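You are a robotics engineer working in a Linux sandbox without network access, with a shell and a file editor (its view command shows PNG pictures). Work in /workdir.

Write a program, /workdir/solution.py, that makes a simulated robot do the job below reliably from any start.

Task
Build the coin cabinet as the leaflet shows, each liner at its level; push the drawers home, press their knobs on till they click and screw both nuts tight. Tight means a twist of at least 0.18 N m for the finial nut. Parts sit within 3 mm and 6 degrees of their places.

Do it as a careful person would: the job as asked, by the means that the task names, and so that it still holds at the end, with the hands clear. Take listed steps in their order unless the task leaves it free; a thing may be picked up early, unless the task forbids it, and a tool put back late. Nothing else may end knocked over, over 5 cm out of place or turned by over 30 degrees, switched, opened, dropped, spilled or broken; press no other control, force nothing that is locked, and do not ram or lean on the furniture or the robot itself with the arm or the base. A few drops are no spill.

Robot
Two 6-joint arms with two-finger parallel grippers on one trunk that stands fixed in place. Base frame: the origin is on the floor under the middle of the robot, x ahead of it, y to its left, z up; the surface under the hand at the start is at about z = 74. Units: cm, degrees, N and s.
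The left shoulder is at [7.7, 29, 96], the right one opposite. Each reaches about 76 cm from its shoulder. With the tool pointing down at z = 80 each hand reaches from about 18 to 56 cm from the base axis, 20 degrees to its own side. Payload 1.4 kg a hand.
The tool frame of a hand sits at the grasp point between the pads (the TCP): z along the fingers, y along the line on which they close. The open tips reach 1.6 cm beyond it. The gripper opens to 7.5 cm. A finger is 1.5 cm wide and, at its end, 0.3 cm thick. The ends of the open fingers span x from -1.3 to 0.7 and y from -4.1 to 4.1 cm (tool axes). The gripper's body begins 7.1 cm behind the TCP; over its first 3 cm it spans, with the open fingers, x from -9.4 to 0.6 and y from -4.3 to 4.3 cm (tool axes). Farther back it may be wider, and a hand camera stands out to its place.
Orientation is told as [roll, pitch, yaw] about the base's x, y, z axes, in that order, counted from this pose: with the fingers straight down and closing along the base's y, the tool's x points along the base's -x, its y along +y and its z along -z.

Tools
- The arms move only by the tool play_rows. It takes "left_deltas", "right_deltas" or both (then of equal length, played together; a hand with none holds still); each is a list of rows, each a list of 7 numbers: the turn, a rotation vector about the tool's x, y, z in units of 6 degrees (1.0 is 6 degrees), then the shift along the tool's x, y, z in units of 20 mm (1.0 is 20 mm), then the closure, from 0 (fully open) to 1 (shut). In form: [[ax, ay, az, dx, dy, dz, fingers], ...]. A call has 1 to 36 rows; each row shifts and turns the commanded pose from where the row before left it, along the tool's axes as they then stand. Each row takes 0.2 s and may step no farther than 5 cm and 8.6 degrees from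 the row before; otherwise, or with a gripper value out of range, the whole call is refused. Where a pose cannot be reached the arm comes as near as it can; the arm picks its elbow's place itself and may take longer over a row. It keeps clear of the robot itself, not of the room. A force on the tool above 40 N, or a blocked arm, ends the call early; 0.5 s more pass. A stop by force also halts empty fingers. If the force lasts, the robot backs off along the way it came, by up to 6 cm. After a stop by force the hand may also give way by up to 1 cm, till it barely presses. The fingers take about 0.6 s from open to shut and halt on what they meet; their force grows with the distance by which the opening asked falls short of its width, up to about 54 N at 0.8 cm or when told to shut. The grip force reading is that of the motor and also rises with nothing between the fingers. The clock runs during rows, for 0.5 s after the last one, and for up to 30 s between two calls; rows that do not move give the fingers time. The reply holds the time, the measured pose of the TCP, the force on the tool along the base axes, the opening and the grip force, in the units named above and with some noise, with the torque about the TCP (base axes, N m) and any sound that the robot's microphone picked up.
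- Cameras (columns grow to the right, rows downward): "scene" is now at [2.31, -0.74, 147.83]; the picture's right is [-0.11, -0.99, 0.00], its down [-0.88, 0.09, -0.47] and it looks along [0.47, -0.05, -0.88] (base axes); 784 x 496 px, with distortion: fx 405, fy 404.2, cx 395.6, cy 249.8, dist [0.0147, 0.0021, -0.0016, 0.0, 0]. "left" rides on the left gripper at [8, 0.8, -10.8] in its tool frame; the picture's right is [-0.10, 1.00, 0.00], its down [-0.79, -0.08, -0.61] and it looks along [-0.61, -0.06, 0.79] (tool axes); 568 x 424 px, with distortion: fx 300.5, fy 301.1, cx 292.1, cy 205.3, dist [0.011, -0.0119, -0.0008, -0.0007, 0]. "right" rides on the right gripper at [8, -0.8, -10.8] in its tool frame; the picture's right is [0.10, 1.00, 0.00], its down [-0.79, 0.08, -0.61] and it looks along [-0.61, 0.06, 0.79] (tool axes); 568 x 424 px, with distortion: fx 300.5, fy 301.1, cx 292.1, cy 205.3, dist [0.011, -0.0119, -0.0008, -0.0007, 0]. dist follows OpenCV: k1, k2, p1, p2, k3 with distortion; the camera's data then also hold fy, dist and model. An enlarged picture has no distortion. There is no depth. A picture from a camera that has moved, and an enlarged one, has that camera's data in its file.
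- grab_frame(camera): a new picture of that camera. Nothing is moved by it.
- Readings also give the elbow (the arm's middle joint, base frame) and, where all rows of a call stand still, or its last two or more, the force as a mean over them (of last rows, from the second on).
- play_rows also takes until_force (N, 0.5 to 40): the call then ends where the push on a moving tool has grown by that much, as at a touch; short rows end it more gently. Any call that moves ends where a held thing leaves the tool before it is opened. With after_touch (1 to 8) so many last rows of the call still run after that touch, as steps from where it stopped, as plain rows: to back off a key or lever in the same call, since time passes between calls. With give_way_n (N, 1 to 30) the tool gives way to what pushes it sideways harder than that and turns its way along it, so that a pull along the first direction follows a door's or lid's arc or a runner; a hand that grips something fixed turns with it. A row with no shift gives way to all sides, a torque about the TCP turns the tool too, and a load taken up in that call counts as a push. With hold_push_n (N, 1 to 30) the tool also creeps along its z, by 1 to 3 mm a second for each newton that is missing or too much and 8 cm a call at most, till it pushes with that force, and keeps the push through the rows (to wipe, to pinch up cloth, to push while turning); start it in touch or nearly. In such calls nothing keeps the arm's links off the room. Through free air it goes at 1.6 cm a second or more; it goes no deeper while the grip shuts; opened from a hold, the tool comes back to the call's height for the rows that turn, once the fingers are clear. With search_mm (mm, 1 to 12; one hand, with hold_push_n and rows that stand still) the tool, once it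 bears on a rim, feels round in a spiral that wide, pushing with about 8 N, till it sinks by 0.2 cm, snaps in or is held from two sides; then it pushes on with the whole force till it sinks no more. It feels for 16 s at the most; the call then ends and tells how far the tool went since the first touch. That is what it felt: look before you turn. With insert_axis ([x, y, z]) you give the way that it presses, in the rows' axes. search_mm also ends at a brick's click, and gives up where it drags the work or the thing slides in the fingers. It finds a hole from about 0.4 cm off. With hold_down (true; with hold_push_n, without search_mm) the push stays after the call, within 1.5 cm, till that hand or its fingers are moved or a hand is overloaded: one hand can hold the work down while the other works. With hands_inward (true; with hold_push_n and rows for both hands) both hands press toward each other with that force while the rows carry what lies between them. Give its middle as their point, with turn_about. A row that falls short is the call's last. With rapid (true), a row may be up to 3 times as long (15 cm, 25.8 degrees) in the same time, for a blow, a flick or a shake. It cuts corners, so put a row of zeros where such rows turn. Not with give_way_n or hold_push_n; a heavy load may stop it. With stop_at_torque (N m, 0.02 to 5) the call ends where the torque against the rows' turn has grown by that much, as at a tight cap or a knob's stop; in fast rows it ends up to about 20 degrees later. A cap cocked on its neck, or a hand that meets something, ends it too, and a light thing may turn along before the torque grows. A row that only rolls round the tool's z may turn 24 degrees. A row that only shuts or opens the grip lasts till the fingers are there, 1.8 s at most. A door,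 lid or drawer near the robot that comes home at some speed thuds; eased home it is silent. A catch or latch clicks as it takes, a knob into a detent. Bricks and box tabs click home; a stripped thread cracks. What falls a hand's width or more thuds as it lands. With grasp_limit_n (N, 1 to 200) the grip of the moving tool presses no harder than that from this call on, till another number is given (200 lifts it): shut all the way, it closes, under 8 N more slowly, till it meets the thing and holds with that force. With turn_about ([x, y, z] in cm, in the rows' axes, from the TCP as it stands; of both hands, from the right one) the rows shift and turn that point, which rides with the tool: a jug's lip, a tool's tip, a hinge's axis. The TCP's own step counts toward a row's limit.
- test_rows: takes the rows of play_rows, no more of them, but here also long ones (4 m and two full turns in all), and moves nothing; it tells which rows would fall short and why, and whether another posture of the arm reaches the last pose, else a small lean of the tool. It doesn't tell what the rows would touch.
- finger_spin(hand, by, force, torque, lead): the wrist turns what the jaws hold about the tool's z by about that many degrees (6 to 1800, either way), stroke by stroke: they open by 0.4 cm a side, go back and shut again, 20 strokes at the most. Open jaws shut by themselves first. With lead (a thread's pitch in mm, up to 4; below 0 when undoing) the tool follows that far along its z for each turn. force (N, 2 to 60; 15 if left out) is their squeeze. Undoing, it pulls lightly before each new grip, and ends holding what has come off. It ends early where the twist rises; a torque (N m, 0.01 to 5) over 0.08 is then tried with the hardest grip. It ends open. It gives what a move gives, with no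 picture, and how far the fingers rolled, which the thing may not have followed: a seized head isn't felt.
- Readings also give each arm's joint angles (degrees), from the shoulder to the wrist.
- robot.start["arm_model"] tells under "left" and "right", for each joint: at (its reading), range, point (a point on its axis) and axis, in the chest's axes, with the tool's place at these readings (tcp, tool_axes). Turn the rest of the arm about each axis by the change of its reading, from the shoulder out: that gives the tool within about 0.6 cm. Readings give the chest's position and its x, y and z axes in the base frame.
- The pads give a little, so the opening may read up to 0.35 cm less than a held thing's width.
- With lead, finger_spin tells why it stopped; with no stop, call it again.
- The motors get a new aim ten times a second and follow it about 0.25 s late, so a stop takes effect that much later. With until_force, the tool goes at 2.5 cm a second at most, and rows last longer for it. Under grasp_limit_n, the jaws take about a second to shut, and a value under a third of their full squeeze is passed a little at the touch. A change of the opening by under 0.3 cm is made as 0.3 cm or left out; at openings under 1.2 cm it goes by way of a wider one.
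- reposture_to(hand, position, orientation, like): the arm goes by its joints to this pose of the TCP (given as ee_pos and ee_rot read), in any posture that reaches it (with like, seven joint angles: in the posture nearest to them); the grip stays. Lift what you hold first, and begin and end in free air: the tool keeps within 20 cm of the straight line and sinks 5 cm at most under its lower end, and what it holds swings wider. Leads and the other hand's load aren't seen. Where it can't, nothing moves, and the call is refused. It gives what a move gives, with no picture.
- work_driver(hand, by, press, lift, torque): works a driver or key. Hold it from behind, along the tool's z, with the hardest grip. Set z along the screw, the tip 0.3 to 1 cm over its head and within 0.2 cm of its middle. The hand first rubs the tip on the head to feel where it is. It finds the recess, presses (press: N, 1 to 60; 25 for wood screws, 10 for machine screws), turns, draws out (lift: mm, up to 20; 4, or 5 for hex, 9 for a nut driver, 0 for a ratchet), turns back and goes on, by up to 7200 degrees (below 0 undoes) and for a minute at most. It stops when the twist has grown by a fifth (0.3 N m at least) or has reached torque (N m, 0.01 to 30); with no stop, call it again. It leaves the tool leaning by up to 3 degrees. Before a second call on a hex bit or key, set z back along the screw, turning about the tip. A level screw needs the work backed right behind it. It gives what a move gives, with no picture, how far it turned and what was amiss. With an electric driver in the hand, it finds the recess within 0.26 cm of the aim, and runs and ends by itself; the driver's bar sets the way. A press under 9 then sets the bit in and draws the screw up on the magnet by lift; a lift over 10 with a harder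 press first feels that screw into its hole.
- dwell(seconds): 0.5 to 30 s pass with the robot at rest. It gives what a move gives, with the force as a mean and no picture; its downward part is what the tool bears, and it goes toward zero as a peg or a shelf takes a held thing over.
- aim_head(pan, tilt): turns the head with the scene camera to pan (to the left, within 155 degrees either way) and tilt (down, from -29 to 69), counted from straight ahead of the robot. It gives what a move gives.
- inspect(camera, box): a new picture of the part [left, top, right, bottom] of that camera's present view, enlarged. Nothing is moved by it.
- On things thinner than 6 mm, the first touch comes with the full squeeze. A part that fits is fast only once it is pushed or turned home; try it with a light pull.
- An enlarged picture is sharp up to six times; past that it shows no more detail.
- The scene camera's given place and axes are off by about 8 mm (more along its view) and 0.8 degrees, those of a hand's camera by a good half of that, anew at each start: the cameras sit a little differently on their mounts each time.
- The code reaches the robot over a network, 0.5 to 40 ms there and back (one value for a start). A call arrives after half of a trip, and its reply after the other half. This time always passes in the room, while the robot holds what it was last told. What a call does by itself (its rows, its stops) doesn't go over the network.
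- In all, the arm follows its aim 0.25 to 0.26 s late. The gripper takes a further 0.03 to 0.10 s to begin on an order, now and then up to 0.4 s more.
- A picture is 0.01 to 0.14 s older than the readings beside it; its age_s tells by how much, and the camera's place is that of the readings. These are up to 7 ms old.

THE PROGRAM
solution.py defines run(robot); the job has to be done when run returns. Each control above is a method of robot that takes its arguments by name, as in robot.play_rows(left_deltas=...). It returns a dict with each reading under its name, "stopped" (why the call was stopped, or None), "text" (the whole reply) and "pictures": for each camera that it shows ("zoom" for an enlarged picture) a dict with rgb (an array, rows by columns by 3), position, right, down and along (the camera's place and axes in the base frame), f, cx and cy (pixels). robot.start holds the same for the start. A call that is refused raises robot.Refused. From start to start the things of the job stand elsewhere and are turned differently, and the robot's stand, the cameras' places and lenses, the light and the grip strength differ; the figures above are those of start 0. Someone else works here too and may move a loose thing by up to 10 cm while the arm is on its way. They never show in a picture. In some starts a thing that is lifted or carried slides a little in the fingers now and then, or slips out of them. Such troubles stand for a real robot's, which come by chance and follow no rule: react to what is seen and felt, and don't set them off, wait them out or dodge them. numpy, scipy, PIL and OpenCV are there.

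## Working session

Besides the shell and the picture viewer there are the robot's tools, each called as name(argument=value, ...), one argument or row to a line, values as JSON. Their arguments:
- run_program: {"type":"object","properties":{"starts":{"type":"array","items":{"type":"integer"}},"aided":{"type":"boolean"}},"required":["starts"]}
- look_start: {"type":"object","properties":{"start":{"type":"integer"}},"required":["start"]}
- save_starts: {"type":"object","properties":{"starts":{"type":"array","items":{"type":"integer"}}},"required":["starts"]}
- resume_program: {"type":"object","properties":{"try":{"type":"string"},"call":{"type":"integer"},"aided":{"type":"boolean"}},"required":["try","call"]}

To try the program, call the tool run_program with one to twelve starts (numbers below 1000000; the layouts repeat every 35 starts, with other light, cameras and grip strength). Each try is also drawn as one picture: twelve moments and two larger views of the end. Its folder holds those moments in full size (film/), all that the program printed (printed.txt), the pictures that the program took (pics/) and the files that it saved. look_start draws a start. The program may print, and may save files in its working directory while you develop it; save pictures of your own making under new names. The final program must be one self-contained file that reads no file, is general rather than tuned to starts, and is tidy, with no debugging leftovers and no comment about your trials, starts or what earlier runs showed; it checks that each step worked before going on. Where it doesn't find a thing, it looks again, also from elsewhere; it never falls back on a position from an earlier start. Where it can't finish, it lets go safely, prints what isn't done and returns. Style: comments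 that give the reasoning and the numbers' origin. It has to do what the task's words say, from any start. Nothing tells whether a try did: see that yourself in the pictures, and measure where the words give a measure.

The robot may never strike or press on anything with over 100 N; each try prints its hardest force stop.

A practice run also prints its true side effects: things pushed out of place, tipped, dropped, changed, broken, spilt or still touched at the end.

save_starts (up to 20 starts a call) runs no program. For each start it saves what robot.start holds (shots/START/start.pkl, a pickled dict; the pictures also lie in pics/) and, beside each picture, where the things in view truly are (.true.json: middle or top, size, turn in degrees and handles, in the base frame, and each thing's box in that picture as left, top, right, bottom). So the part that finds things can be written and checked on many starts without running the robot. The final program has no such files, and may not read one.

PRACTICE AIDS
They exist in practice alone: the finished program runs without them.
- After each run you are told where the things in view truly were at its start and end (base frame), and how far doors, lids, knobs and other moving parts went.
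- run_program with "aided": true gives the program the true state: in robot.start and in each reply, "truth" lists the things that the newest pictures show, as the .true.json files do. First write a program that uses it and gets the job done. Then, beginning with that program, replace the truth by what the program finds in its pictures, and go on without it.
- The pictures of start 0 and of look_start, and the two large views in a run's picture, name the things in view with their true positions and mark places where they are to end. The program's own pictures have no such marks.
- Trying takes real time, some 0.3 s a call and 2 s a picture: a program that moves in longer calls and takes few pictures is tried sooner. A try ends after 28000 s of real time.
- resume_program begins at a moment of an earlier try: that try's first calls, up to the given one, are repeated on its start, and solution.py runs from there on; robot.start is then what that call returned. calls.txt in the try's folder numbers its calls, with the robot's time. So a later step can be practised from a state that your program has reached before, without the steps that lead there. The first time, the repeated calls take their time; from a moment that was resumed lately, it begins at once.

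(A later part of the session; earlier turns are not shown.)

```bash
cd /workdir; grep -n "heard" runs/047_start35/dbg.txt | cut -c1-200; A=1 W=170 dev/l 047_start35 1042 1060;  cat src/g_arm.py
```

```text
1011:      REPLY play_rows None {'heard': 'snap'}
1042   line up: miss 0.11 [ 0.05 0.03 -0.07 -0.03 0.74 -0.24]
1043    step 0.27 -> 1.09 astray 0.03 [-0.01 -0.02 0. -0. 0.74 0.26] lag [-0.1 -0.1 -0.2 -0.5 0. -0.5] F [-0.4 0.3 -1.2]
1044    step 0.23 -> 0.85 astray 0.10 [ 0.04 0.09 0. 0.16 0.27 -0.1 ] lag [-0.1 -0. -0.2 -0.4 -0.2 -0.4] F [ 0.2 2.5 -0.2]
1045    step 0.02 -> 0.89 astray 0.11 [-0.02 0.1 0. 0.23 0.07 -0.18] lag [-0.2 -0. -0.4 -0. -0.3 -0.3] F [-0.7 0.3 1.9]
1046    step 0.02 -> 0.90 astray 0.07 [-0.06 -0.04 0. 0.25 0.16 -0.11] lag [-0.1 0.1 -0.8 0.4 -0.5 -0. ] F [ 0.4 2.6 -1.4]
1047    step 0.21 -> 0.74 astray 0.12 [-0.03 -0.12 0. 0.08 0.06 -0.05] lag [-0.1 0.3 -1. 0.3 -0.4 -0.2] F [-0.3 1.2 -0.2]
1048    step 0.21 -> 0.48 astray 0.09 [ 0.07 -0.06 0. 0.02 -0.13 -0.19] lag [-0.1 0.4 -1. 0.5 -0.3 -0.2] F [-1. -0.6 -1.3]
1049    step 0.15 -> 0.41 astray 0.09 [ 0.06 -0.06 0. 0.11 0.07 -0.18] lag [-0.1 0.6 -1.2 0.5 -0.5 -0.2] F [-1.5 -1.8 0.6]
1050    step 0.16 -> 0.20 astray 0.12 [ 0.12 -0.01 0. 0.1 -0.04 0.08] lag [-0.2 0.5 -0.9 0.2 -0.4 -0.1] F [-2.2 -3.7 -0.6]
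1051    step 0.21 -> 0.03 astray 0.03 [ 0.01 -0.02 0. 0.17 -0.05 0.28] lag [-0.2 0.3 -0.9 0.2 -0.3 0. ] F [-2.6 -2.2 1.4]
1052    step 0.21 -> -0.05 astray 0.09 [-0.06 -0.05 0. 0.36 0.23 0.57] lag [-0.3 0.3 -0.8 -0.2 -0.5 0.1] F [-6.3 -3.4 3.4]
1053    step 0.21 -> -0.08 astray 0.10 [-0.05 -0.07 0. 0.5 0.43 0.72] lag [-0.5 0.4 -0.8 -0.6 -0.6 -0. ] F [-7.4 -2.8 4.5]
1054    step 0.21 -> -0.11 astray 0.16 [-0.1 -0.1 0. 0.79 0.81 1.02] lag [-0.6 0.5 -0.8 -1.1 -0.8 0.1] F [-11.3 -2.5 6.4]
1055  look #104 c1064 True [0.89, 0.87, 0.89] right [-0.09 0.13 0.07 0. 0.26 0.28] left [-0. -0.04 0. -0.04 0.03 -0.01] 
1056       plinth [ 0.05 -0.02 0. -0. -0.03 0.03] 0.84/238 0.73/43 0.83/265 0.84/142 1.00/29 
1057       drawer 2 [ 0. 0.03 -0.01 -0.21 0.09 -0.69] 0.89/128 0.98/131 0.91/39 0.96/88 0.00/0 
1058       knob 4 [-0. 0.02 -0.02 -0.25 -0.65 -0.22] 1.00/22 0.98/58 0.80/8 1.00/32 0.00/0 | 91 85 85 49 84 94 86 88 78 86
1059   pin: depth 0.07 astray 0.07 drawer out -0.04
1060   press 2 [ 0.06 0.01 -0.13] [-10.5 -0.9 4.2] 
# ---------------------------------------------------------------------------
# Driving an arm
# ---------------------------------------------------------------------------
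TIPS = ((0, 0, FINGERTIP), (0, 0, -2), (-2, 0, 0))      # points that span the pads


class Trouble(Exception):
    """Something did not go as planned; the step may be tried again."""


def finger_outline():
    """The edges of the open fingers that the hand's own camera sees against the room."""
    s = Shape()
    s.step = 0.1
    inner = [(-3.933, 0, -3), (-2.987, 0, -1.5), (-2.06, 0, 0), (-0.652, 0, 1.6), (0.519, 0, 1.6)]
    outer = [(0.519 + 0.046 * (FINGERTIP - z), y, z) for z, y in
             ((1.6, 0.203), (0.3, 0.412), (-1, 0.557), (-2.3, 0.981), (-3.6, 1.481), (-4.9, 1.949))]
    for hand, chain in itertools.product(both(1), (inner, outer)):
        points = (np.array(chain) + (0, 3.805, 0)) * (1, hand, 1)
            s.edge(a, b)
    return s


def read_pose(reply, name):
    R = Rotation.from_euler('xyz', reply[name + '_ee_rot'], degrees=True).as_matrix()
    return pose(reply[name + '_ee_pos'], R @ np.diag([-1.0, 1, -1]))


class Arm(Limb):
    # N m for each degree by which a joint is held off its aim, from pressing on the table.
    STIFFNESS = np.array([5.0, 6.0, 5.0, 0.5, 0.32, 0.19])

    def __init__(self, robot, name, side):
        super().__init__(side)
        self.robot, self.name, self.closure = robot, name, 0.0
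        self.held, self.grip, self.heard = None, None, ''
        self.tool = Body(name + ' hand')
        self.q = self.aim = posture(read_pose(robot.start, name), self.base)[0]
        self.read(robot.start)
        # The camera's true place on the hand shows in where it sees the fingers.
        picture = robot.start['pictures'][name]
        self.camera = Body(name + ' camera', None, inv(read_pose(robot.start, name)) @ camera_pose(picture),
                           spread(0.5, 0.5), self.tool)
        dark = np.clip(picture['rgb'].max(2, keepdims=True), 55, 120).repeat(3, 2)
        fit([View({**picture, 'rgb': dark}, self.camera)], [Body('fingers', finger_outline(), parent=self.tool)],
            [self.camera], [])

    def read(self, reply):
        q = posture(read_pose(reply, self.name), self.base)[0]
        kept = np.r_[np.ones(12), np.full(6, math.exp(-np.abs(q - self.q) @ JOINT_REACH / 40))]
        self.errors = self.errors * kept
        self.doubt = self.doubt * np.outer(kept, kept) + np.diag((1 - kept ** 2) * np.r_[np.zeros(12), self.DRIFT ** 2])
        self.q, self.opening = q, reply[self.name + '_opening']
        self.force = np.array(reply.get(self.name + '_mean force', reply[self.name + '_wrist_force']))
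        self.torque = np.array(reply[self.name + '_torque'])
        self.tool.T = self.forward(q)[1]

    def expect(self):
        """Make ready for a fit: how unsure the hand's pose is. Returns its slopes by the errors."""
        T = self.tool.T = self.forward(self.q)[1]
        J = np.array([gap(self.forward(self.q, self.errors + 1e-4 * e)[1], T) for e in np.eye(18)]).T / 1e-4
        self.doubt[12:, 12:] += np.diag((0.25 * self.DRIFT) ** 2)
        self.tool.cov = J @ self.doubt @ J.T
        return J

    def learn(self, J):
        """Carry the pose that a fit found for the hand over into the errors (a Kalman step)."""
        gain = self.doubt @ J.T @ np.linalg.inv(self.tool.cov)
        self.errors = self.errors + gain @ gap(self.tool.T, self.forward(self.q)[1])
        self.doubt = self.doubt - gain @ (self.tool.cov - self.tool.found_cov) @ gain.T
        self.tool.T = self.forward(self.q)[1]

    def view(self, points=None):
        """A picture from the hand's camera, enlarged round the points if there are any."""
        if points is None:
            view = self.wide = View(self.robot.grab_frame(camera=self.name)['pictures'][self.name], self.camera)
        else:
            view = enlarged(self.robot, self.name, self.wide, points)
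        solids = [corners((-9.4, -4.5, -8.5), (1.1, 4.5, -6.5))]
        for hand, pair in itertools.product(both(1), zip(FINGER, FINGER[1:])):
            solids.append([(x, hand * (self.opening / 2 + y), z) for z, lo, hi, t in pair for x in (lo, hi) for y in (0, t)])
        for solid in solids:
            view.cover(at(self.tool.T, solid))
        view.usable = cv2.erode(view.usable, np.ones((5, 5)))
        view.cover_balls(*self.other.balls())
        return view

    def rows(self, aims):
        T = skeleton(np.vstack([self.aim, aims]), self.base)[1]
        steps = [inv(A) @ B for A, B in zip(T, T[1:])]
        self.aim = np.array(aims[-1])
        return [[float(v) for v in (*np.degrees(rotvec(D)) / 6, *D[:3, 3] / 2, self.closure)] for D in steps]

    def holds(self):
        """Whether the fingers are still as far apart as the held part is wide; the pads give by up to 0.35 cm."""
        return self.held is not None and self.opening > max(self.grip.width - 0.4, self.grip.width / 3)

    def heed(self, reply):
        """Take in the readings after a move. Returns why it was stopped, if it was."""
        self.read(reply)
        self.other.read(reply)
        self.heard += str(reply.get('heard', ''))
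        # A row that is out of reach also ends the call.
        stopped = reply['stopped'] or next((f'fell short in {why}' for key, why in reply.items() if 'out of reach' in key), None)
        if stopped:
            self.aim = self.q
            self.shyness += 0.5 * ("robot's body" in stopped)
        return stopped

    def play(self, aims, **options):
        """Run through the aims, one a row. A stop is trouble, unless the held part has only shifted in the fingers."""
        while len(aims):
            stopped, done = self.heed(self.robot.play_rows(**{self.name + '_deltas': self.rows(aims[:36])}, **options)), 36
            if stopped:
                row = re.search(r'row (\d+).*left the tool', stopped)
                if not (row and self.holds()):
                    raise Trouble(f'the {self.name} arm {stopped}')
                done = int(row[1])
            aims = np.vstack([self.paced([aims[done - 1]], 6), *aims[done:]]) if stopped else aims[done:]

    def twist(self, way, torque):
        """Turn through the postures, one a row, from where the hand is. Returns whether the torque grew by so much."""
        self.aim = way[0]
        stopped = self.heed(self.robot.play_rows(**{self.name + '_deltas': self.rows(way[1:])}, stop_at_torque=torque))
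        if stopped and 'torque' not in stopped:
            raise Trouble(f'the {self.name} arm {stopped}')
        return bool(stopped)

    def paced(self, way, speed, start=None):
        """Aims, one a row, that run from the present aim through the postures at speed (cm/s)."""
        way = np.vstack([self.aim if start is None else start, way])
        fine = np.vstack([way[:1]] + [np.linspace(a, b, 2 + int(np.abs(b - a).max()))[1:] for a, b in zip(way, way[1:])])
        T = skeleton(fine, self.base)[1]
        shift = np.linalg.norm(np.diff(T[:, :3, 3], axis=0), axis=1)
        angle = np.degrees(Rotation.from_matrix(T[1:, :3, :3] @ np.swapaxes(T[:-1, :3, :3], 1, 2)).magnitude())
        # A row lasts 0.2 s and may turn by 8.6 degrees. The first and last rows are shorter.
        clock = np.r_[0, np.cumsum(np.maximum(shift / (0.2 * speed), angle / min(8, speed)) + 1e-9)]
        for n in itertools.count(1):
            share = np.minimum(1, np.minimum(np.arange(1, n + 1), np.arange(n, 0, -1)) / 2.5)
            if share.sum() >= clock[-1]:
                times = np.cumsum(share) * clock[-1] / share.sum()
                return np.array([np.interp(times, clock, joint) for joint in fine.T]).T

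    def follow(self, way, speed=18):
        """Run through the postures in free air, slowing down at each so as not to cut its corner."""
        # At rest in free air a joint stays within its friction of the aim; if not, the aim is misjudged.
        if np.any(np.abs(self.aim - self.q) > (0.7, 0.9, 0.9, 1.5, 1.5, 1.5)):
            self.aim = self.q
        aims = np.vstack([self.aim] + [self.paced([b], speed, a) for a, b in zip([self.aim, *way], way)])
        try:
            self.play(aims[1:])
        except Trouble:
            # The way that it came is known to be free.
            k = (np.abs(aims - self.q) @ JOINT_REACH).argmin()
            if k > 1 and (self.holds() or not self.held):
                self.play(self.paced(aims[max(k - 4, 0):k - 1][::-1], 6))
            raise

    def relax(self):
        """Take the aim back to where the arm is, so that it presses on nothing."""
        self.play(self.paced([self.q], 6))

    def reach(self, poses):
        q, slack = self.backward(np.array(poses))
        if np.min(slack) < -1:
            raise Trouble(f'the {self.name} arm cannot reach there')
        return q

    def slide(self, T, speed=6):
        """Go straight to the pose, keeping the lag by which the arm now trails its aim."""
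        self.play(self.paced(self.reach(line(self.tool.T, T)) + self.aim - self.q, speed))

    def miss(self, T, points):
        """How far the worst of the points (in the tool's frame) lies from where T would put it."""
        return np.linalg.norm(at(T, points) - at(self.tool.T, points), axis=1).max()

    def settle(self, T, points=TIPS, within=0.07, tries=6):
        """Creep onto the pose. The joints stick and slip by a millimetre, so this takes a few goes."""
        if self.miss(T, points) > 5:
            raise Trouble(f'the {self.name} hand is far from where it should be')
        if self.miss(T, points) > 0.5:
            self.slide(T)
        for _ in range(tries):
            if self.miss(T, points) < within:
                break
            self.play(self.paced([self.aim + 0.7 * (self.reach(T) - self.q)], 6))

    def lead(self, force, point):
        """By how much the aim has to lead for the hand to exert the force (N) at a point."""
        T, local = self.tool.T, at(inv(self.tool.T), point)
        moves = (at_many(self.forward(self.q + 1e-3 * np.eye(6))[1], local) - at(T, local)) / math.radians(1e-3)
        return moves @ force / 100 / self.STIFFNESS

    def softness(self, direction, point):
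        """By how many cm the point gives way for each newton along the direction."""
        ahead = self.forward(self.q + self.lead(direction, point))[1]
        return (at(ahead @ inv(self.tool.T), point) - point) @ direction

    def open_to(self, opening, **options):
        self.closure = float(np.clip(1 - opening / FULL_OPENING, 0, 1))
        self.play([self.aim], **options)


def at_many(T, point):
    return T[:, :3, :3] @ point + T[:, :3, 3]


def enlarged(robot, name, view, points):
    """A new picture of that part of the view in which the points lie."""
    pixels = np.clip(view.project(np.asarray(points))[0], 0, view.size)
    middle, span = (pixels.max(0) + pixels.min(0)) / 2, np.ptp(pixels, axis=0)
    # Enlarging stays sharp up to six times.
    half = view.size * np.clip((span / view.size).max() + 0.02, 1 / 6, 1) / 2
    middle = np.clip(middle, half, view.size - half)
    box = [int(c) for c in (*(middle - half), *(middle + half))]
    return View(robot.inspect(camera=name, box=box)['pictures']['zoom'], view.camera)
```

```bash
cd /workdir; cat src/i_grips.py
```

```text
# ---------------------------------------------------------------------------
# Ways to hold each part, and the choice of arm, grip and, if need be, a place to change grip
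# ---------------------------------------------------------------------------
SPARE = 0.4         # the least gap between an opened finger and the part
PANELS = {'left side': 1.2, 'right side': 1.2, 'back': 3.0, 'board': 1.8}    # cm that clear their holders


class Grip:
    """The tool's pose in a part's frame, the width between the fingers, and how much it is disliked.

    back is how far the hand draws back along its fingers to be well clear of the part. A grip that is
    not firm will do to move a part, but not to fit it.
    """

    def __init__(self, T, width, cost, back=2.8, firm=True):
        self.T, self.width, self.cost, self.back, self.firm = T, width, cost, back, firm
        # As a last resort a finger may brush against something.
        self.least_room = 0.05 if firm else -0.2


def drawn_back(T, distance):
    """One tool pose or many, drawn back along the fingers."""
    return shifted(T, -np.asarray(distance)[..., None] * T[..., :3, 2])


def pinches(tips, across, tilts, width, cost=0.0, down=-EZ, firm=True):
    """Grips that close along across and reach down to one of the tips, leaning by the tilts."""
    grips = []
    for tip, tilt, y in itertools.product(tips, tilts, (across, -across)):
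        z = rot(across, tilt) @ down
        # A leaning finger reaches the tip with its lower corner, 0.72 cm from its middle.
        end = tip + 0.72 * np.clip(tilt / 30, -1, 1) * np.cross(across, z)
        T = pose(end - FINGERTIP * z, np.c_[np.cross(y, z), y, z])
        grips.append(Grip(T, width, cost + 0.3 * (tilt / 60) ** 2, firm=firm))
    return grips


def grip_table():
    leans, fine = range(-75, 76, 15), range(-60, 61, 5)
    # A side is held above its upper rail, the drawer's front above the liner.
    side = pinches([(x, 0, 9.5) for x in (-3.5, -1, 2)], EY, leans, 1.32)
    liner = pinches([(0, 0, 0.85)], EX, leans[1:-1], 0.42) + pinches([(0, 0, 0.85)], EY, leans[1:-1], 2.7, 1, firm=False)
    table = {
        'left side': side, 'right side': side,
        'back': pinches([(0, y, 9.6) for y in (-3, -1.5, 0, 1.5, 3)], EX, fine, 0.5),
        'drawer': [g for y in (-3.7, -2, 0, 2, 3.7) for g in pinches([(0.395, y, 1.15)], EX, leans[1:-1], 0.79, 0.03 * abs(y))]
        + pinches([(9.33, 0, 0.6)], EX, leans[2:-2], 0.48, 0.8)
        + pinches([(x, y, 0.6) for x in (4, 7) for y in both(5.475)], EY, leans[2:-2], 0.51, 0.8),
        'top': pinches([(-0.83, 0, 1.45)], EX, leans[1:-1], 3.86) + pinches([(-0.83, 0, 1.45)], EY, leans[1:-1], 5.92, 0.1),
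        'board': pinches([(0, y, 2.3) for y in (-2.5, 0, 2.5)], EX, fine, 0.6),
        # At the end of its reach the hand lies so flat that its camera leaves only the nut's upper part to hold.
        'nut': pinches([(0, 0, 0.35)], EY, (-45, -30, 0, 30, 45), NUT_WIDTH)
        + pinches([(-0.3, 0, 0.75)], EY, (49, 53), NUT_WIDTH, 1, firm=False)
        # One that has tumbled is taken from whichever side is up.
        + [grip for down in (rot(EY, tilt) @ -EZ for tilt in range(60, 181, 15))
           for grip in pinches([0.8 * EZ + 0.6 * down], EY, (0,), NUT_WIDTH, 1, down, False)],
        # A knob is taken from the side at which it may lie uppermost.
        # One that lies in a tight place may be taken barely below its middle or by its two ends,
        # and one that stands on its head from the side of its pin.
        'knob': pinches([(-0.62, 0, 1.25)], EY, (-15, 0, 15), 1.8, down=-EX)
        + pinches([(-0.62, 0, 1.5)], EY, (-55, -50, -45, -40, -35, -25), 1.8, down=-EX)
        + pinches([(-0.15, 0, 1.0)], EY, (-30, -15, 0, 15, 30), 1.8, 1.5, -EX, False)
        + pinches([(-0.62, 0, 0.55)] + [(-0.15, y, 0.55) for y in (-0.4, 0, 0.4)], EZ, (0,), 2.5, 2, -EX, False)
        + pinches([(-0.3, 0, 0.9)], EY, (45, 55), 1.8, 1.5, -EX, False),
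        **dict.fromkeys(WELL_RADII, liner)}
    backs = np.arange(2.8, 7, 0.5)
    for kind, grips in table.items():
        def room(grip, opening, distances):
            balls = hand_balls(opening)
            T = np.array([drawn_back(grip.T, d) for d in distances])
            return clearance(placed(balls, T), balls[:, 3], [Body(kind, SHAPES[kind])])

        # Drop the grips for which the hand would run into the part itself, or takes long to get clear of it.
        table[kind] = []
        for grip in grips:
            clear = room(grip, 0, backs) > 0.7
            if clear.any() and (kind in ('nut', 'knob') or room(grip, grip.width + 2 * SPARE, (0, 1, 2)).min() > 0.1):
                grip.back = backs[clear.argmax()]
                table[kind].append(grip)
    return table


def squeezes():
    """Last resorts for a knob that has rolled to the wall. The fingers close at any angle to it, and turn it if they
    do not hold it. Only a lean of about 38 degrees keeps the camera off the wall and the hand's heel off the table."""
    z, r = SHAPES['knob'].profile.T
    grips = []
    for angle in range(0, 180, 10):
        across = rot(EX, angle) @ EZ
        lo, hi = (z * across[2] - r * abs(across[1])).min(), (z * across[2] + r * abs(across[1])).max()
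        middle = 0.95 * EZ + ((lo + hi) / 2 - 0.95 * across[2]) * across - 0.72 * EX
        tips = [middle + offset * np.cross(EX, across) for offset in (-0.5, 0, 0.5)]
        grips += pinches(tips, across, (-38, -20, 20, 38), hi - lo, abs(wrap(angle, 90)) / 15, -EX, False)
    return grips


def hooks(kind):
    """Grips that reach forward over the top edge of an upright panel, to pull it along by."""
    lo, hi = SHAPES[kind].bounds
    grips = []
    for y, tilt, lean, roll, facing in itertools.product(
            (-2.5, 0, 2.5), (15, 25, 35), (-40, -20, 0, 20, 40), both(90), (0, 180)):
        R = rot(EZ, facing) @ rot(EY, 180 - tilt) @ rot(EZ, roll) @ rot(EY, lean)
        # The pads meet the panel with their tips on one face and at its top edge on the other.
        width = (hi[0] - lo[0]) / math.cos(math.radians(tilt)) + 1.5 * math.sin(math.radians(tilt))
        grips.append(Grip(pose((0, y, hi[2] - 0.8) - 0.8 * R[:, 2], R), width, tilt / 30 + abs(lean) / 60 + abs(y) / 8))
    return grips


def pokes():
    """Ways to touch a face that looks along -x with the shut fingers' tips, in the frame of the point touched."""
    grips = []
    for dip, heading, roll in itertools.product(range(15, 91, 15), range(-45, 46, 15), range(0, 360, 90)):
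        R = rot(EZ, heading) @ rot(EY, 90 + dip) @ rot(EZ, roll)
        tips = corners((-0.8, -0.3, FINGERTIP), (0.65, 0.3, FINGERTIP)) @ R.T
        foremost = tips[tips[:, 0] > tips[:, 0].max() - 0.01].mean(0)
        # The hand's camera should be in front of the face, to see it.
        blind = R[0] @ (8, 0, -10.8) - foremost[0] > -2
        grips.append(Grip(pose(-foremost, R), 0, abs(heading) / 40 + 0.3 * (roll % 180 > 0) + 2 * blind))
    return grips


def spinners():
    """Grips for turning a nut. The grasp point lies beside the wrist's axis, so a small lean keeps the wrist
    more still. The nut lies well inside the pads, since at their straight edge it would be squeezed out."""
    return [pinches([(0, 0, 0.35)], EY, (tilt,), NUT_WIDTH)[0].T @ pose((0.35, 0, 0)) for tilt in (-8, 0, -16, 8)]


def twins(kind):
    """The turns about its own z after which a part of this kind looks the same."""
    count = 24 if kind in ('nut', 'knob') else 2 if kind == 'back' or kind in WELL_RADII else 1
    return [flat_pose(0, 0, 0, 360 * i / count) for i in range(count)]


class Stop:
    """A pose in which a part is taken or left, the way out of it (cm, base axes), and its cost.

    twin is the turn of the part that it stands for; short, at a seat, is how far from home the part is left.
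    """

    def __init__(self, T, out, cost=0.0, twin=None, short=None):
        self.T, self.out, self.cost, self.twin, self.short = T, np.asarray(out, float), cost, twin, short


def ease(arm, stops, grips, bodies=None, most=300, wary=False):
    """How well the arm can serve each stop with each grip: 0 at best, -inf if not at all.

    Without bodies only the joints are judged. With them, the most promising pairs are also checked
    for room: on the way in with the part, and on the way out with opened fingers. The other arm
    is taken to make way, unless wary.
    """
    T = np.array([s.T for s in stops])[:, None] @ np.array([g.T for g in grips])
    out = np.array([s.out for s in stops])[:, None]
    back = np.array([g.back for g in grips])
    keys = [drawn_back(T, back * k) for k in (0, 0.5, 1)] + [shifted(T, out * k) for k in (0.3, 0.65, 1)]
    q, slack = arm.backward(np.stack(keys, 2))
    slack = np.where(np.abs(np.diff(q[:, :, [2, 1, 0, 3, 4, 5]], axis=2)).max((2, 3)) < 45, slack.min(2), -1)
    score = np.where(slack > 1.5, -3 * np.exp(-slack / 5), -np.inf) - np.array([s.cost for s in stops])[:, None]
    score -= 2.5 * arm.unlucky(q).max(2)
    score[np.outer([s.short is not None for s in stops], [not g.firm for g in grips])] = -np.inf
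    # Poses that put the hand's heel or its camera into the table need no closer check.
    score[(T[..., 2, :3] @ PALM_BALLS[:, :3].T + T[..., 2, 3:] - PALM_BALLS[:, 3]).min(-1) < TABLE_Z - 0.2] = -np.inf
    if bodies is None:
        return score
    # Each grip's best stops come first.
    order = np.argsort((np.argsort(np.argsort(-score, 0), 0) - 0.1 * score).ravel())[:most]
    pairs = np.array(np.unravel_index(order[np.isfinite(score.ravel()[order])], score.shape)).T
    checked = np.full(score.shape, -np.inf)
    widths = np.array([g.width for g in grips])
    for width in set(widths[pairs[:, 1]]):
        i, j = pairs[widths[pairs[:, 1]] == width].T
        room = arm.room(q[i, j].reshape(-1, 6), bodies, width + 2 * SPARE, wary=wary).reshape(-1, 6).min(1)
        least = np.array([grips[k].least_room for k in j])
        checked[i, j] = np.where(room > least, score[i, j] - 2 * np.exp(-np.maximum(room, least) / 0.25), -np.inf)
    return checked


def pick_stops(part):
    out = PANELS.get(part.kind, 2.0) * EZ if part.way_out is None else part.way_out
    # A round part's turns are counted from the one in which its x is uppermost.
    first = flat_pose(0, 0, 0, math.degrees(math.atan2(part.world[2, 1], part.world[2, 0])) * isinstance(part.shape, Turned))
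    return [Stop(part.world @ first @ S, out, twin=first @ S) for S in twins(part.kind)]


def best_grip(arms, stops, grips, bodies, wary=False):
    """The arm and the grip that serve all of the stops best."""
    score = np.array([ease(arm, stops, grips, bodies, 600, wary).sum(0) - [g.cost for g in grips] for arm in arms])
    if not np.isfinite(score.max()):
        raise Trouble('no hand reaches there')
    k, j = np.unravel_index(score.argmax(), score.shape)
    log('GRIP', arms[k].name, score.max(), grips[j].T[:3, 3], 'z', grips[j].T[:3, 2], 'x', grips[j].T[:3, 0])  #DBG
    return arms[k], grips[j]


class Move:
    """One carry: the arm, the grip, and the stops at its two ends."""

    def __init__(self, arm, grip, start, end, score):
        self.arm, self.grip, self.start, self.end, self.score = arm, grip, start, end, score


def best_move(arms, grips, starts, ends, bodies, spots):
    """The best carry from one of the starts to one of the ends, or the first of two by way of a spot.

    The bodies are in the way; spots() lists free places on the table.
    """
    dislike = np.array([g.cost for g in grips])
    take = {arm: ease(arm, starts, grips, bodies, 450) - dislike for arm in arms}
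    leave = {arm: ease(arm, ends, grips, bodies) for arm in arms}
    moves = []
    for arm in arms:
        total = take[arm].max(0) + leave[arm].max(0)
        j = total.argmax()
        moves.append(Move(arm, grips[j], starts[take[arm][:, j].argmax()], ends[leave[arm][:, j].argmax()], total[j]))
    # A change of grip costs about as much as a joint right at its limit.
    detour = 3.0
    if max(m.score for m in moves) < -detour - 1 and (places := spots()):
        def totals(stops, obstacles):
            """Per stop the score of the best pair of carries, and the arm and grip of the first."""
            first, second = np.full((2, len(stops), len(arms), len(grips)), -np.inf)
            for k, arm in enumerate(arms):
                before, after = take[arm].max(0), leave[arm].max(0) - dislike
                used = np.flatnonzero(np.isfinite(np.maximum(before, after)))
                if len(used):
                    there = ease(arm, stops, [grips[j] for j in used], obstacles, 500)
                    first[:, k, used], second[:, k, used] = before[used] + there, after[used] + there
            first, second = first.reshape(len(stops), -1), second.reshape(len(stops), -1)
            return first.max(1) + second.max(1) - detour, first.argmax(1)

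        rough = totals(places, None)[0]
        ranked = [places[i] for i in np.argsort(-rough) if np.isfinite(rough[i])]
        for batch in [ranked[:24]] + [ranked[24 + k::max(8, len(ranked) // 24)] for k in range(8)]:
            if batch:
                total, first = totals(batch, bodies)
                i = total.argmax()
                k, j = divmod(first[i], len(grips))
                moves.append(Move(arms[k], grips[j], starts[take[arms[k]][:, j].argmax()], batch[i], total[i]))
                if total[i] > -detour - 2.5:
                    break
    move = max(moves, key=lambda m: m.score)
    return move if np.isfinite(move.score) else None
```

```bash
cd /workdir; cat src/f_plan.py; sed -n 1,60p src/b_parts.py
```

```text
# ---------------------------------------------------------------------------
# Keeping clear: the arm is a cloud of balls (x, y, z, radius), the room a set of boxes.
# The hand's sizes come from the data sheet and from its outline in the head's camera.
# ---------------------------------------------------------------------------
FULL_OPENING, FINGERTIP = 7.5, 1.6
# A finger is a wedge with a flat inner face. Per z of the tool: x from, x to, thickness.
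FINGER = np.array([(-6.5, -9.4, 1.0, 2.7), (-5, -9.2, 0.9, 2.4), (-4, -6.2, 0.85, 2.0), (-3, -4.6, 0.8, 1.5),
                   (-1.5, -3.2, 0.72, 0.9), (0, -2.1, 0.68, 0.55), (FINGERTIP, -0.8, 0.65, 0.3)])
TRAVEL_MARGIN = 1.3     # cm; the soft arm trails its path by up to a centimetre
JOINT_REACH = np.array([0.75, 0.75, 0.65, 0.4, 0.3, 0.2])    # cm that a degree of each joint moves the hand


def finger_balls():
    balls = []
    for z in 1.45 - np.cumsum(np.r_[0, np.linspace(0.3, 0.8, 14)]):
        lo, hi, thickness = (np.interp(z, FINGER[:, 0], FINGER[:, k]) for k in (1, 2, 3))
        r = thickness / 2
        balls += [(x, r, z, r) for x in spaced(lo + r, hi - r, max(0.5, 1.5 * r))]
        if r > 0.4:
            balls += [(x, thickness - 0.2, z, 0.2) for x in (lo + 0.2, hi - 0.2)]
    return np.array(balls)


def palm_balls():
    rail = [(x, y, -7.5, 1.25) for x in spaced(-8.5, 0.2, 1.5) for y in spaced(-3.6, 3.6, 1.5)]
    motor = [(-4.4, 0, z, 3.1) for z in (-10.5, -12.5, -14.5)] + [(-8.2, y, -9.6, 1.7) for y in both(0.7)]
    camera = [(x, 0, -12.3, 1.9) for x in (0, 2.2, 4.4, 6.6)] + [(9.0, y, -12.1, 2.1) for y in both(0.8)]
    return np.array(rail + motor + camera)


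FINGER_BALLS, PALM_BALLS = finger_balls(), palm_balls()
# The links' balls as weights on the skeleton's points, and their radii with a margin.
LINK_WEIGHTS = np.vstack([np.linspace(a, b, n + 1)[1:] for a, b, n in zip(np.eye(5), np.eye(5)[1:], (6, 7, 2, 1))])
LINK_RADII = np.repeat([5.0, 4.8, 4.2, 4.0], (6, 7, 2, 1))
# The robot's own parts: the plate that carries the arms, the head's mast and the arms' feet. The robot cuts
# a move short where these balls round the hand would meet them; the sizes are those that test_rows tells.
PLATE, MAST = ((-25, 16.5), both(43.6), (79, 86.5)), ((-10, 9), both(9), (60, 155))
TRUNK = Body('trunk', slab(*PLATE))
for spans in (MAST, ((-1, 13), (23, 37), (86, 103)), ((-1, 13), (-37, -23), (86, 103))):
    TRUNK.shape.solid(*spans)
GUARD_BALLS = np.array([(x, k * y, z, r) for k in both(1) for x, y, z, r in (
    (0, 3.6, 1.8, 1.2), (-1.1, 3.4, -2, 2.6), (-0.6, 5.1, -5.5, 2.2), (-7.2, 4.1, -6.6, 3.2), (-4.5, 0, -11.8, 2.8), (8.4, 0, -12, 2.1))])


def hand_balls(opening):
    finger = FINGER_BALLS + (0, opening / 2, 0, 0)
    return np.vstack([finger, finger * (1, -1, 1, 1), PALM_BALLS])


def skin(body, frame):
    """Points on the faces of the body's boxes, as balls in the given frame."""
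    points = []
    for lo, hi in zip(body.shape.lo, body.shape.hi):
        grid = np.stack(np.meshgrid(*[spaced(a, b, 1.2) for a, b in zip(lo, hi)]), -1).reshape(-1, 3)
        points.append(grid[((grid == lo) | (grid == hi)).any(1)])
    points = at(inv(frame) @ body.world, np.vstack(points))
    return np.c_[points, np.zeros(len(points))]


def placed(balls, T):
    """The balls' centres at each of the poses, as (poses, balls, 3)."""
    return balls[:, :3] @ np.swapaxes(T[:, :3, :3], 1, 2) + T[:, None, :3, 3]


def clearance(centres, radii, bodies, cap=TRAVEL_MARGIN):
    """For each set of centres, the least gap between its balls and the bodies, up to cap."""
    points, radius = centres.reshape(-1, 3), np.tile(radii, len(centres))
    low, high = np.ascontiguousarray(points.T) - radius - cap, np.ascontiguousarray(points.T) + radius + cap
    lowest, highest = low.min(1), high.max(1)
    gaps = np.full(len(points), cap)
    for body in bodies:
        T = body.world
        box = at(T, body.shape.corners)
        lo, hi = box.min(0), box.max(0)
        if np.all(lowest < hi) and np.all(highest > lo):
            near = np.flatnonzero(np.all(low < hi[:, None], 0) & np.all(high > lo[:, None], 0))
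            if len(near):
                distance = box_distance(at(inv(T), points[near]), body.shape.lo, body.shape.hi).min(1)
                gaps[near] = np.minimum(gaps[near], distance - radius[near])
    return gaps.reshape(centres.shape[:2]).min(1)


class Limb:
    """An arm's geometry, with what the cameras have shown about the errors of its readings.

    The errors are a twist of the arm's base (cm, radians), a fixed offset of each joint and a
    second offset of each that changes as the arm moves (degrees). Postures are readings.
    """
    DRIFT = np.array([0.08, 0.12, 0.12, 0.35, 0.35, 0.35])

    def __init__(self, side):
        self.side, self.base = side, np.array([6.0, 30.0 * side, 96.0])
        self.errors = np.zeros(18)
        self.doubt = block_diag(spread((1.2, 1.2, 0.6), 0.8), np.diag(np.r_[[0.5] * 3, [2.5] * 3, self.DRIFT] ** 2))
        self.q, self.opening, self.other = np.zeros(6), FULL_OPENING, None
        # After mishaps: how much more room the trunk is given (cm), and the postures in which they came about.
        self.shyness, self.taboos = 0.0, []

    def mounting(self, errors):
        return nudged(pose(self.base), errors[:6]) @ pose(-self.base)

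    def forward(self, q, errors=None):
        """The skeleton's points and the tool's pose as they truly are at the readings q."""
        errors = self.errors if errors is None else errors
        joints, T = skeleton(q + errors[6:12] + errors[12:], self.base)
        return at(self.mounting(errors), joints), self.mounting(errors) @ T

    def backward(self, T):
        return posture(inv(self.mounting(self.errors)) @ T, self.base, self.errors[6:12] + self.errors[12:])

    def balls(self):
        """The whole arm where it is now, without the small balls of the fingers' upper corners."""
        joints, T = self.forward(self.q)
        hand = hand_balls(self.opening)
        hand = hand[hand[:, 3] != 0.2]
        return np.vstack([at(T, hand[:, :3]), LINK_WEIGHTS @ joints]), np.r_[hand[:, 3], LINK_RADII]

    def room(self, q, bodies, opening, cargo=None, wary=True):
        """The clearance at each posture from the bodies and, if wary, from the other arm."""
        joints, T = self.forward(q)
        hand = hand_balls(opening) if cargo is None else np.vstack([hand_balls(opening), cargo])
        centres, radii = np.hstack([placed(hand, T), LINK_WEIGHTS @ joints]), np.r_[hand[:, 3], LINK_RADII]
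        # The wrist is bulkier sideways than its balls, which matters only beside the wall.
        room = np.min([clearance(centres, radii, bodies), clearance(placed(GUARD_BALLS, T), GUARD_BALLS[:, 3] + self.shyness, [TRUNK]),
                       clearance(LINK_WEIGHTS @ joints, LINK_RADII + 2.5, [b for b in bodies if b.name == 'wall'])], 0)
        if wary:
            theirs, sizes = self.other.balls()
            reach = radii + sizes.max() + TRAVEL_MARGIN
            i, j = np.nonzero(np.all((centres > theirs.min(0) - reach[:, None]) & (centres < theirs.max(0) + reach[:, None]), 2))
            if len(i):
                np.minimum.at(room, i, (cdist(centres[i, j], theirs) - sizes).min(1) - radii[j] - 0.7)
        return room

    def unlucky(self, q):
        """How much each posture is like those in which the present step has failed, 1 for each that it equals."""
        return sum(np.exp(-np.sum(((q - taboo) / (10, 10, 10, 20, 20, 20)) ** 2, -1)) for taboo in self.taboos) + 0 * q[..., 0]

    def route(self, goal, bodies, opening, cargo=None, upright=None):
        """Postures that lead from here to the goal through free air, or None.

        upright is a direction in the tool's frame that has to stay within 25 degrees of straight up.
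        """
        ends = np.array([self.q, goal])
        end_places, end_room = self.forward(ends)[1][:, :3, 3], self.room(ends, bodies, opening, cargo)

        def free(q):
            T = self.forward(q)[1]
            # The full margin is asked for only away from the two ends, which may be tight.
            need = np.minimum((end_room + slope * cdist(T[:, :3, 3], end_places)).min(1), margin) - 0.05
            level = upright is None or (T[:, 2, :3] @ upright > math.cos(math.radians(25)))
            return (self.room(q, bodies, opening, cargo) >= need) & level

        def advance(a, b):
            """The farthest posture on the way from a to b that can be come to, and whether it is b."""
            q = spaced(a * JOINT_REACH, b * JOINT_REACH, 0.8) / JOINT_REACH
            for i in range(1, len(q), 12):
                good = free(q[i:i + 12])
                if not good.all():
                    return q[max(0, i + good.argmin() - 3)], False
            return b, True

        def grow(tree, target):
            """A tree is a list of ways from its root; the one that ends nearest to the target is carried on."""
            way = tree[cdist([target * JOINT_REACH], [w[-1] * JOINT_REACH for w in tree]).argmin()]
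            end, arrived = advance(way[-1], target)
            if np.abs(end - way[-1]).max() > 0.1:
                tree += [way + [(way[-1] + end) / 2], way + [(way[-1] + end) / 2, end]]
                way = tree[-1]
            return way, arrived

        def sample(scatter):
            """A posture near the straight way, with the hand drawn back and raised."""
            while True:
                q = ends[0] + np.clip(rng.uniform(-0.3, 1.3), 0, 1) * (ends[1] - ends[0]) + scatter * rng.normal(size=6)
                T = self.forward(q)[1]
                if upright is not None:
                    T[:3, :3] = shortest_turn(T[:3, :3] @ upright, EZ) @ T[:3, :3]
                inward = unit((self.base - T[:3, 3]) * (1, 1, 0))
                q, slack = self.backward(shifted(T, rng.random(3) ** 2 @ [22 * EZ, -10 * T[:3, 2], 15 * inward]))
                if slack > 2 or rng.random() < 0.02:
                    return np.clip(q, JOINT_LOW + 2, JOINT_HIGH - 2)

        slope, margin = 0.2, TRAVEL_MARGIN
        if advance(*ends)[1]:
            return ends
        # Two trees grow from the ends, by turns toward a random posture and toward each other.
        rng, trees = np.random.default_rng(0), [[[q]] for q in ends]
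        for i in range(600):
            if i == 80:
                slope, margin = 0.05, 0.7 * TRAVEL_MARGIN
            mine = grow(trees[i % 2], sample(min(i / 6, 25)))[0]
            theirs, met = grow(trees[1 - i % 2], mine[-1])
            if met:
                rest, way = (mine + theirs[::-1])[::1 - 2 * (i % 2)], [ends[0]]
                while len(rest) > 1:
                    rest = rest[next(k for k in range(len(rest) - 1, 0, -1) if k == 1 or advance(rest[0], rest[k])[1]):]
                    way.append(rest[0])
                return np.array(way)
        return None
# ---------------------------------------------------------------------------
# Shapes
# ---------------------------------------------------------------------------
EDGE_NOISE = 0.4    # pixels
SHAPE_ERROR = 0.025  # cm
PIXEL_CENTRE = -0.5


class Shape:
    """Boxes that hide and collide, and edges that a camera can see."""
    step = 0.2   # cm between the samples along an edge

    def __init__(self):
        self.lo, self.hi = np.zeros((0, 3)), np.zeros((0, 3))
        self.points, self.along = np.zeros((0, 3)), np.zeros((0, 3))
        self.rods = []

    def solid(self, xs, ys, zs):
        span = np.sort([xs, ys, zs], axis=1)
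        self.lo, self.hi = np.vstack([self.lo, span[:, 0]]), np.vstack([self.hi, span[:, 1]])
        self.bounds = self.lo.min(0), self.hi.max(0)
        self.corners = corners(*self.bounds)

    def edge(self, a, b):
        a, b = np.array(a, float), np.array(b, float)
        length = np.linalg.norm(b - a)
        n = int(round(length, 1) / self.step + 0.5) - 1
        if n > 0:
            self.points = np.vstack([self.points, np.linspace(a, b, n + 2)[1:-1]])
            self.along = np.vstack([self.along, np.tile((b - a) / length, (n, 1))])

    def frame(self, xs, ys, zs):
        """The edges of a box or, where one span is a single number, of a rectangle."""
        spans = [np.atleast_1d(s) for s in (xs, ys, zs)]
        for k in range(3):
            if len(spans[k]) == 2:
                for corner in itertools.product(*[s[:1] if i == k else s for i, s in enumerate(spans)]):
                    self.edge(corner, [spans[k][1] if i == k else c for i, c in enumerate(corner)])

    def block(self, xs, ys, zs):
        self.solid(xs, ys, zs)
        self.frame(xs, ys, zs)

    def ring(self, centre, radius, axis=2):
        u, v = np.eye(3)[(axis + 1) % 3], np.eye(3)[(axis + 2) % 3]
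        a = np.linspace(0, 2 * np.pi, max(16, int(2 * np.pi * radius / self.step)), endpoint=False)[:, None]
        self.points = np.vstack([self.points, centre + radius * (np.cos(a) * u + np.sin(a) * v)])
        self.along = np.vstack([self.along, np.cos(a) * v - np.sin(a) * u])

    def rod(self, a, b, radius):
        """A round bar; its two contours depend on where it is seen from."""
        a, b = np.array(a, float), np.array(b, float)
        n = max(3, int(round(np.linalg.norm(b - a), 1) / self.step))
        self.rods.append((np.linspace(a, b, n), unit(b - a), radius))

    def outline(self, eye):
        points, along = [self.points], [self.along]
        for line, axis, radius in self.rods:
            side = unit(np.cross(axis, eye - line[0]))
            points += [line + radius * side, line - radius * side]
```

```bash
cd /workdir; sed -n 75,223p src/b_parts.py; n=$(grep -n "CHECKPOINT nut 2" runs/047_start68/dbg.txt | cut -d: -f1); W=190 dev/l 047_start68 $n $((n+60)); grep -n "nut" runs/047_start68/dbg.txt | head -20 | cut -c1-160
```

```text
    def outline(self, eye):
        z, r = self.profile.T
        dz, dr = np.diff(z), np.diff(r)
        # A band of the profile faces the eye within this angle of the eye's bearing.
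        limit = (r[:-1] * dz + dr * (eye[2] - z[:-1])) / np.maximum(math.hypot(*eye[:2]) * dz, 1e-9)
        half = np.arccos(np.clip(limit, -1, 1))
        corners = np.array([(k, half[i]) for i in range(len(dz)) for k in (i, i + 1)])
        path = np.c_[z[corners[:, 0].astype(int)], r[corners[:, 0].astype(int)], corners[:, 1]]
        samples = []
        for a, b in zip(path, path[1:]):
            if a[2] == b[2] and a[2] in (0, np.pi):
                continue
            n = max(1, round(math.hypot(*(b - a)[:2], a[1] * (b[2] - a[2])) / self.step))
            samples += [(a + (b - a) * (i + 0.5) / n, b - a) for i in range(n) if np.abs(b - a).max() > 1e-6]
        if not samples:
            return self.points, self.along
        (height, radius, angle), (up, out, around) = np.array(samples).transpose(1, 2, 0)
        points, along = [], []
        for hand in (-1, 1):
            bearing = math.atan2(eye[1], eye[0]) + hand * angle
            radial = np.c_[np.cos(bearing), np.sin(bearing), 0 * bearing]
            points.append(radius[:, None] * radial + height[:, None] * EZ)
            along.append(out[:, None] * radial + (hand * around * radius)[:, None] * np.cross(EZ, radial) + up[:, None] * EZ)
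        points, along = np.vstack(points), unit(np.vstack(along) + 1e-9)
        ray = points[:, None] + np.linspace(0.1, 3, 20)[:, None] * unit(eye - points)[:, None]
        inside = np.hypot(ray[..., 0], ray[..., 1]) < np.interp(ray[..., 2], z, r, 0, 0) - 0.02
        shown = ~inside.any(1)
        return points[shown], along[shown]


def both(x):
    return -x, x


# The kit, measured in the cameras' pictures. Each part's frame lies under its middle, with x
# toward the cabinet's back and y to the left as it is built in; the plinth's frame is the cabinet's.
TABLE_Z, TRAY_HEIGHT, TOP_REST = 74.0, 0.8, 1.6
PLINTH_HEIGHT, ROD_Y, ROD_TIP = 1.68, 6.5, 15.9
SIDE_FOOT, SIDE_HEIGHT, RAIL_TOPS = 1.38, 12.0, (3.33, 6.14, 8.95)
TOP_FOOT, TOP_THICKNESS = SIDE_FOOT + SIDE_HEIGHT, 1.17
DRAWER_FRONT, DRAWER_LEVELS = -5.46, (PLINTH_HEIGHT,) + tuple(SIDE_FOOT + z for z in RAIL_TOPS)
DRAWER_LENGTH, DRAWER_WALL, LINER_SEAT = 9.57, 1.2, (4.94, 0, 0.36)
KNOB_HOLE, KNOB_LENGTH, PIN_LENGTH = 1.2, 1.8, 0.7
# A nut sits on the rod's tip this far above the top, and its thread takes it down by a millimetre a turn.
NUT_WIDTH, NUT_RUN, NUT_PITCH = 2.6, 0.65, 0.1
WELL_RADII = {'green': 0.95, 'red': 1.01, 'blue': 1.12, 'orange': 1.28}


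def plinth_shape():
    s = Shape()
    s.block(both(6.6), both(8.5), (0, PLINTH_HEIGHT))
    s.frame(-6.68, both(2.22), (0.27, 1.45))
    for k in both(1):
        s.frame(both(5.59), (k * 5.76, k * 7.3), PLINTH_HEIGHT)
        s.rod((0, k * ROD_Y, PLINTH_HEIGHT + 0.3), (0, k * ROD_Y, ROD_TIP - 0.4), 0.24)
        s.solid(both(0.16), (k * ROD_Y - 0.16, k * ROD_Y + 0.16), (PLINTH_HEIGHT, ROD_TIP))
    return s


def side_shape(inward):
    s = Shape()
    s.block(both(5.5), both(0.66), (0, SIDE_HEIGHT))
    s.ring((0, 0, SIDE_HEIGHT), 0.35)
    proud = (inward * 0.66, inward * 1.22)
    for z in RAIL_TOPS:
        s.block((-5.42, 4.12), proud, (z - 0.3, z))
    for strip in ((4.12, 4.5), (5.12, 5.49)):
        s.block(strip, proud, (0.53, SIDE_HEIGHT - 0.53))
    return s


def back_shape():
    s = Shape()
    s.block(both(0.25), both(5.75), (0, 11.5))
    return s


def drawer_shape():
    """Its frame lies under the middle of the front face."""
    s = Shape()
    s.block((0, 0.79), both(5.74), (0, 2.3))
    s.ring((0, 0, KNOB_HOLE), 0.46, 0)
    s.frame((0.79, 9.57), both(5.73), (0, 1.2))
    s.frame((0.79, 9.09), both(5.22), (0.36, 1.2))
    s.solid((0.79, 9.57), both(5.73), (0, 0.36))
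    s.solid((9.09, 9.57), both(5.73), (0, 1.2))
    for k in both(1):
        s.solid((0.79, 9.57), (k * 5.22, k * 5.73), (0, 1.2))
    return s


def liner_shape(well):
    s = Shape()
    s.block(both(4.05), both(5.1), (0, 0.55))
    s.block(both(0.21), both(1.35), (0.55, 1.8))
    for x, y in itertools.product(both(2.2), (-3.3, 0, 3.3)):
        s.ring((x, y, 0.55), well)
    return s


def top_shape():
    s = Shape()
    s.block(both(6.1), both(8.0), (0, TOP_THICKNESS))
    s.block((-2.76, 1.1), both(2.96), (TOP_THICKNESS, 2.4))
    s.frame((4.48, 5.08), both(4.54), TOP_THICKNESS)
    for y in both(ROD_Y):
        s.ring((0, y, TOP_THICKNESS), 0.35)
    return s


def board_shape():
    s = Shape()
    s.block(both(0.3), both(4.5), (0, 4.0))
    s.frame(-0.31, both(3.65), (1.69, 3.6))
    return s


def tray_shape(half_width, holders):
    s = Shape()
    s.block(both(17.24), both(half_width), (0, TRAY_HEIGHT))
    s.frame(both(16.77), both(half_width - 0.47), TRAY_HEIGHT)
    for xs, ys, height in holders:
        s.block(xs, ys, (TRAY_HEIGHT, TRAY_HEIGHT + height))
    return s


def slab(xs, ys, zs):
    s = Shape()
    s.solid(xs, ys, zs)
    return s


KNOB_HOLDERS = [(-14.0 + 5.2 * i, -13.22) for i in range(4)]
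SHAPES = {
    'plinth': plinth_shape(), 'left side': side_shape(-1), 'right side': side_shape(1), 'back': back_shape(),
    'drawer': drawer_shape(), 'top': top_shape(), 'board': board_shape(),
    **{colour: liner_shape(well) for colour, well in WELL_RADII.items()},
    # A knob's frame lies where its pin leaves it, with z away from the pin.
    'knob': Turned([(-0.7, 0), (-0.7, 0.29), (-0.63, 0.35), (0, 0.35), (0, 0.7), (0.4, 0.9), (1.5, 0.9), (1.8, 0.6), (1.8, 0)],
                   [(0.3, (-0.7, 0)), (0.8, (0, 1.8))]),
    'nut': Turned([(0, 0), (0, 1.3), (1.6, 1.3), (1.6, 1.24), (1.95, 1.02), (2.25, 0.58), (2.42, 0)],
                  [(1.15, (0, 1.8)), (0.7, (1.8, 2.4))]),
    'left tray': tray_shape(15.5, [((8.55, 11.45), (2.85, 15.15), 0.3), ((8.55, 11.45), (-15.15, -2.85), 0.3),
                                   ((14.38, 16.02), both(6.49), 2.3)]),
    'right tray': tray_shape(15.97, [((14.3, 16.2), (-14.73, -4.35), 1.1)]
                             + [((x - 1.02, x + 1.02), (y - 1.02, y + 1.02), 0.68) for x, y in KNOB_HOLDERS]),
}
# The top lies on battens.
SHAPES['right tray'].solid((4.9, 16.7), (-0.6, 15.0), (TRAY_HEIGHT, TOP_REST - 0.05))
1422 === CHECKPOINT nut 2 call 1551 real 3893 t 2228.8
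1423 choose {1: -inf}
1424 TROUBLE nut 2 no hand can bring the nut 1 to its place 
1429 choose {1: -inf}
1430 TROUBLE nut 2 no hand can bring the nut 1 to its place 
1434 choose {1: -inf}
1435 TROUBLE nut 2 no hand can bring the nut 1 to its place 
1439 choose {1: -inf}
1440 TROUBLE nut 2 no hand can bring the nut 1 to its place 
1444 choose {1: -inf}
1445 TROUBLE nut 2 no hand can bring the nut 1 to its place 
1450 choose {1: -inf}
1451 TROUBLE nut 2 no hand can bring the nut 1 to its place 
1455 choose {1: -inf}
1456 TROUBLE nut 2 no hand can bring the nut 1 to its place 
1460 choose {1: -inf}
1461 TROUBLE nut 2 no hand can bring the nut 1 to its place 
1465 choose {1: -inf}
1466 TROUBLE nut 2 no hand can bring the nut 1 to its place 
1470 choose {1: -inf}
1471 TROUBLE nut 2 no hand can bring the nut 1 to its place 
1472 === CHECKPOINT end call 1706 real 4160 t 2381.0
1473 tray off [ 0.17 -0.37 -0.01 0. 0. 2.16]
1474 tray off [-10.95 2.44 0. -0.01 -0.01 -9.73]
1475 GRIP right -1.7181761373131927 [-1.06 0.08 1.24] z [ 0.5 0. -0.87] x [-0. 1. -0.]
1477  look #151 c1710 True [0.87, 0.87, 0.87] right [-0.11 0.15 -0.02 0.51 0.23 -0.05] 
1479  pushed [ 0.05 -0.02 -0.12 -0.12 -0.01 -0.18] [-0.2 -0.5 -1.2]
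1480  look #152 c1721 True [0.97] right [-0.07 0.15 -0.17 0.72 0.14 -0.42] 
1482 tray off [-0.76 -0.6 -0.02 -0.01 -0.01 -3.95]
60:  brass [ 78.21 -45.47] [('nut', '0.93', array([0., 0., 1.])), ('nut', '0.86', array([ 0.9, -0.5,  0. ])), ('nut', '0.86', array([ 0.5, -0.3, -0.8]))]
61:  brass [ 56.75 -43.08] [('nut', '0.84', array([ 0.5, -0.3, -0.8])), ('nut', '0.83', array([0., 0., 1.])), ('nut', '0.83', array([ 0.7, -0.4, -0.5]))]
67:   spot nut 1 [ 78.71 -45.75  73.98] 10 1.0 102 False
70:   spot nut 2 [ 56.01 -42.51  77.02] -34 0.77 74 False
71:   spot nut 2 [ 56.01 -42.51  77.02] -34 0.77 74 False
72:   spot nut 2 [ 56.86 -43.17  74.8 ] 0 1.0 88 False
73:   spot nut 2 [ 55.82 -42.36  76.76] -38 0.94 98 False
74:   spot nut 2 [ 57.04 -42.08  76.11] -108 0.47 74 False
75:   spot nut 2 [ 57.2  -42.16  76.11] 34 0.57 62 False
544:   spot nut 1 [ 78.72 -45.62  73.95] 11 1.0 102 False
545:   spot nut 2 [ 56.87 -43.05  74.79] 0 0.99 87 False
1152:   spot nut 1 [ 78.77 -45.54  73.92] 11 1.0 102 False
1153:   spot nut 2 [ 56.91 -42.94  74.79] 0 1.0 88 False
1344:=== CHECKPOINT nut 1 call 1425 real 3617 t 1966.8
1346:TAKE nut 2 right score -0.6 tcp [-0.18  0.    2.1 ] z [ 0.5   0.   -0.87] x [-0.87  0.   -0.5 ] to (array([ 43.16, -12.54,  89.21]), 22)
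1349:      nut 2 [ 0.09 -0.19 -0.01  0.07 -0.05 -0.04] 1.00/43 0.85/116 1.00/5 | 84 98
1352:PUT nut 2 right [ 43.16 -12.54  89.21] 0
1359:      nut 2 [-0.12 -0.02  0.04 -0.39  2.98  0.24] 1.00/42 0.88/98 0.88/23 0.65/52 0.94/17 | 85 80 62 88 99 95 86 96
1364:      nut 2 [ 0.01  0.01 -0.03 -0.35 -0.23  0.23] 1.00/42 0.92/104 1.00/16 0.91/51 0.00/0 | 84 78 64 86 100 94 84 96
1380:      nut 2 [ 0.08  0.01 -0.07 -0.32  2.09  0.21] 1.00/42 0.90/84 1.00/15 0.90/44 0.00/0 | 88 78 60 89 99 90 70 93
```

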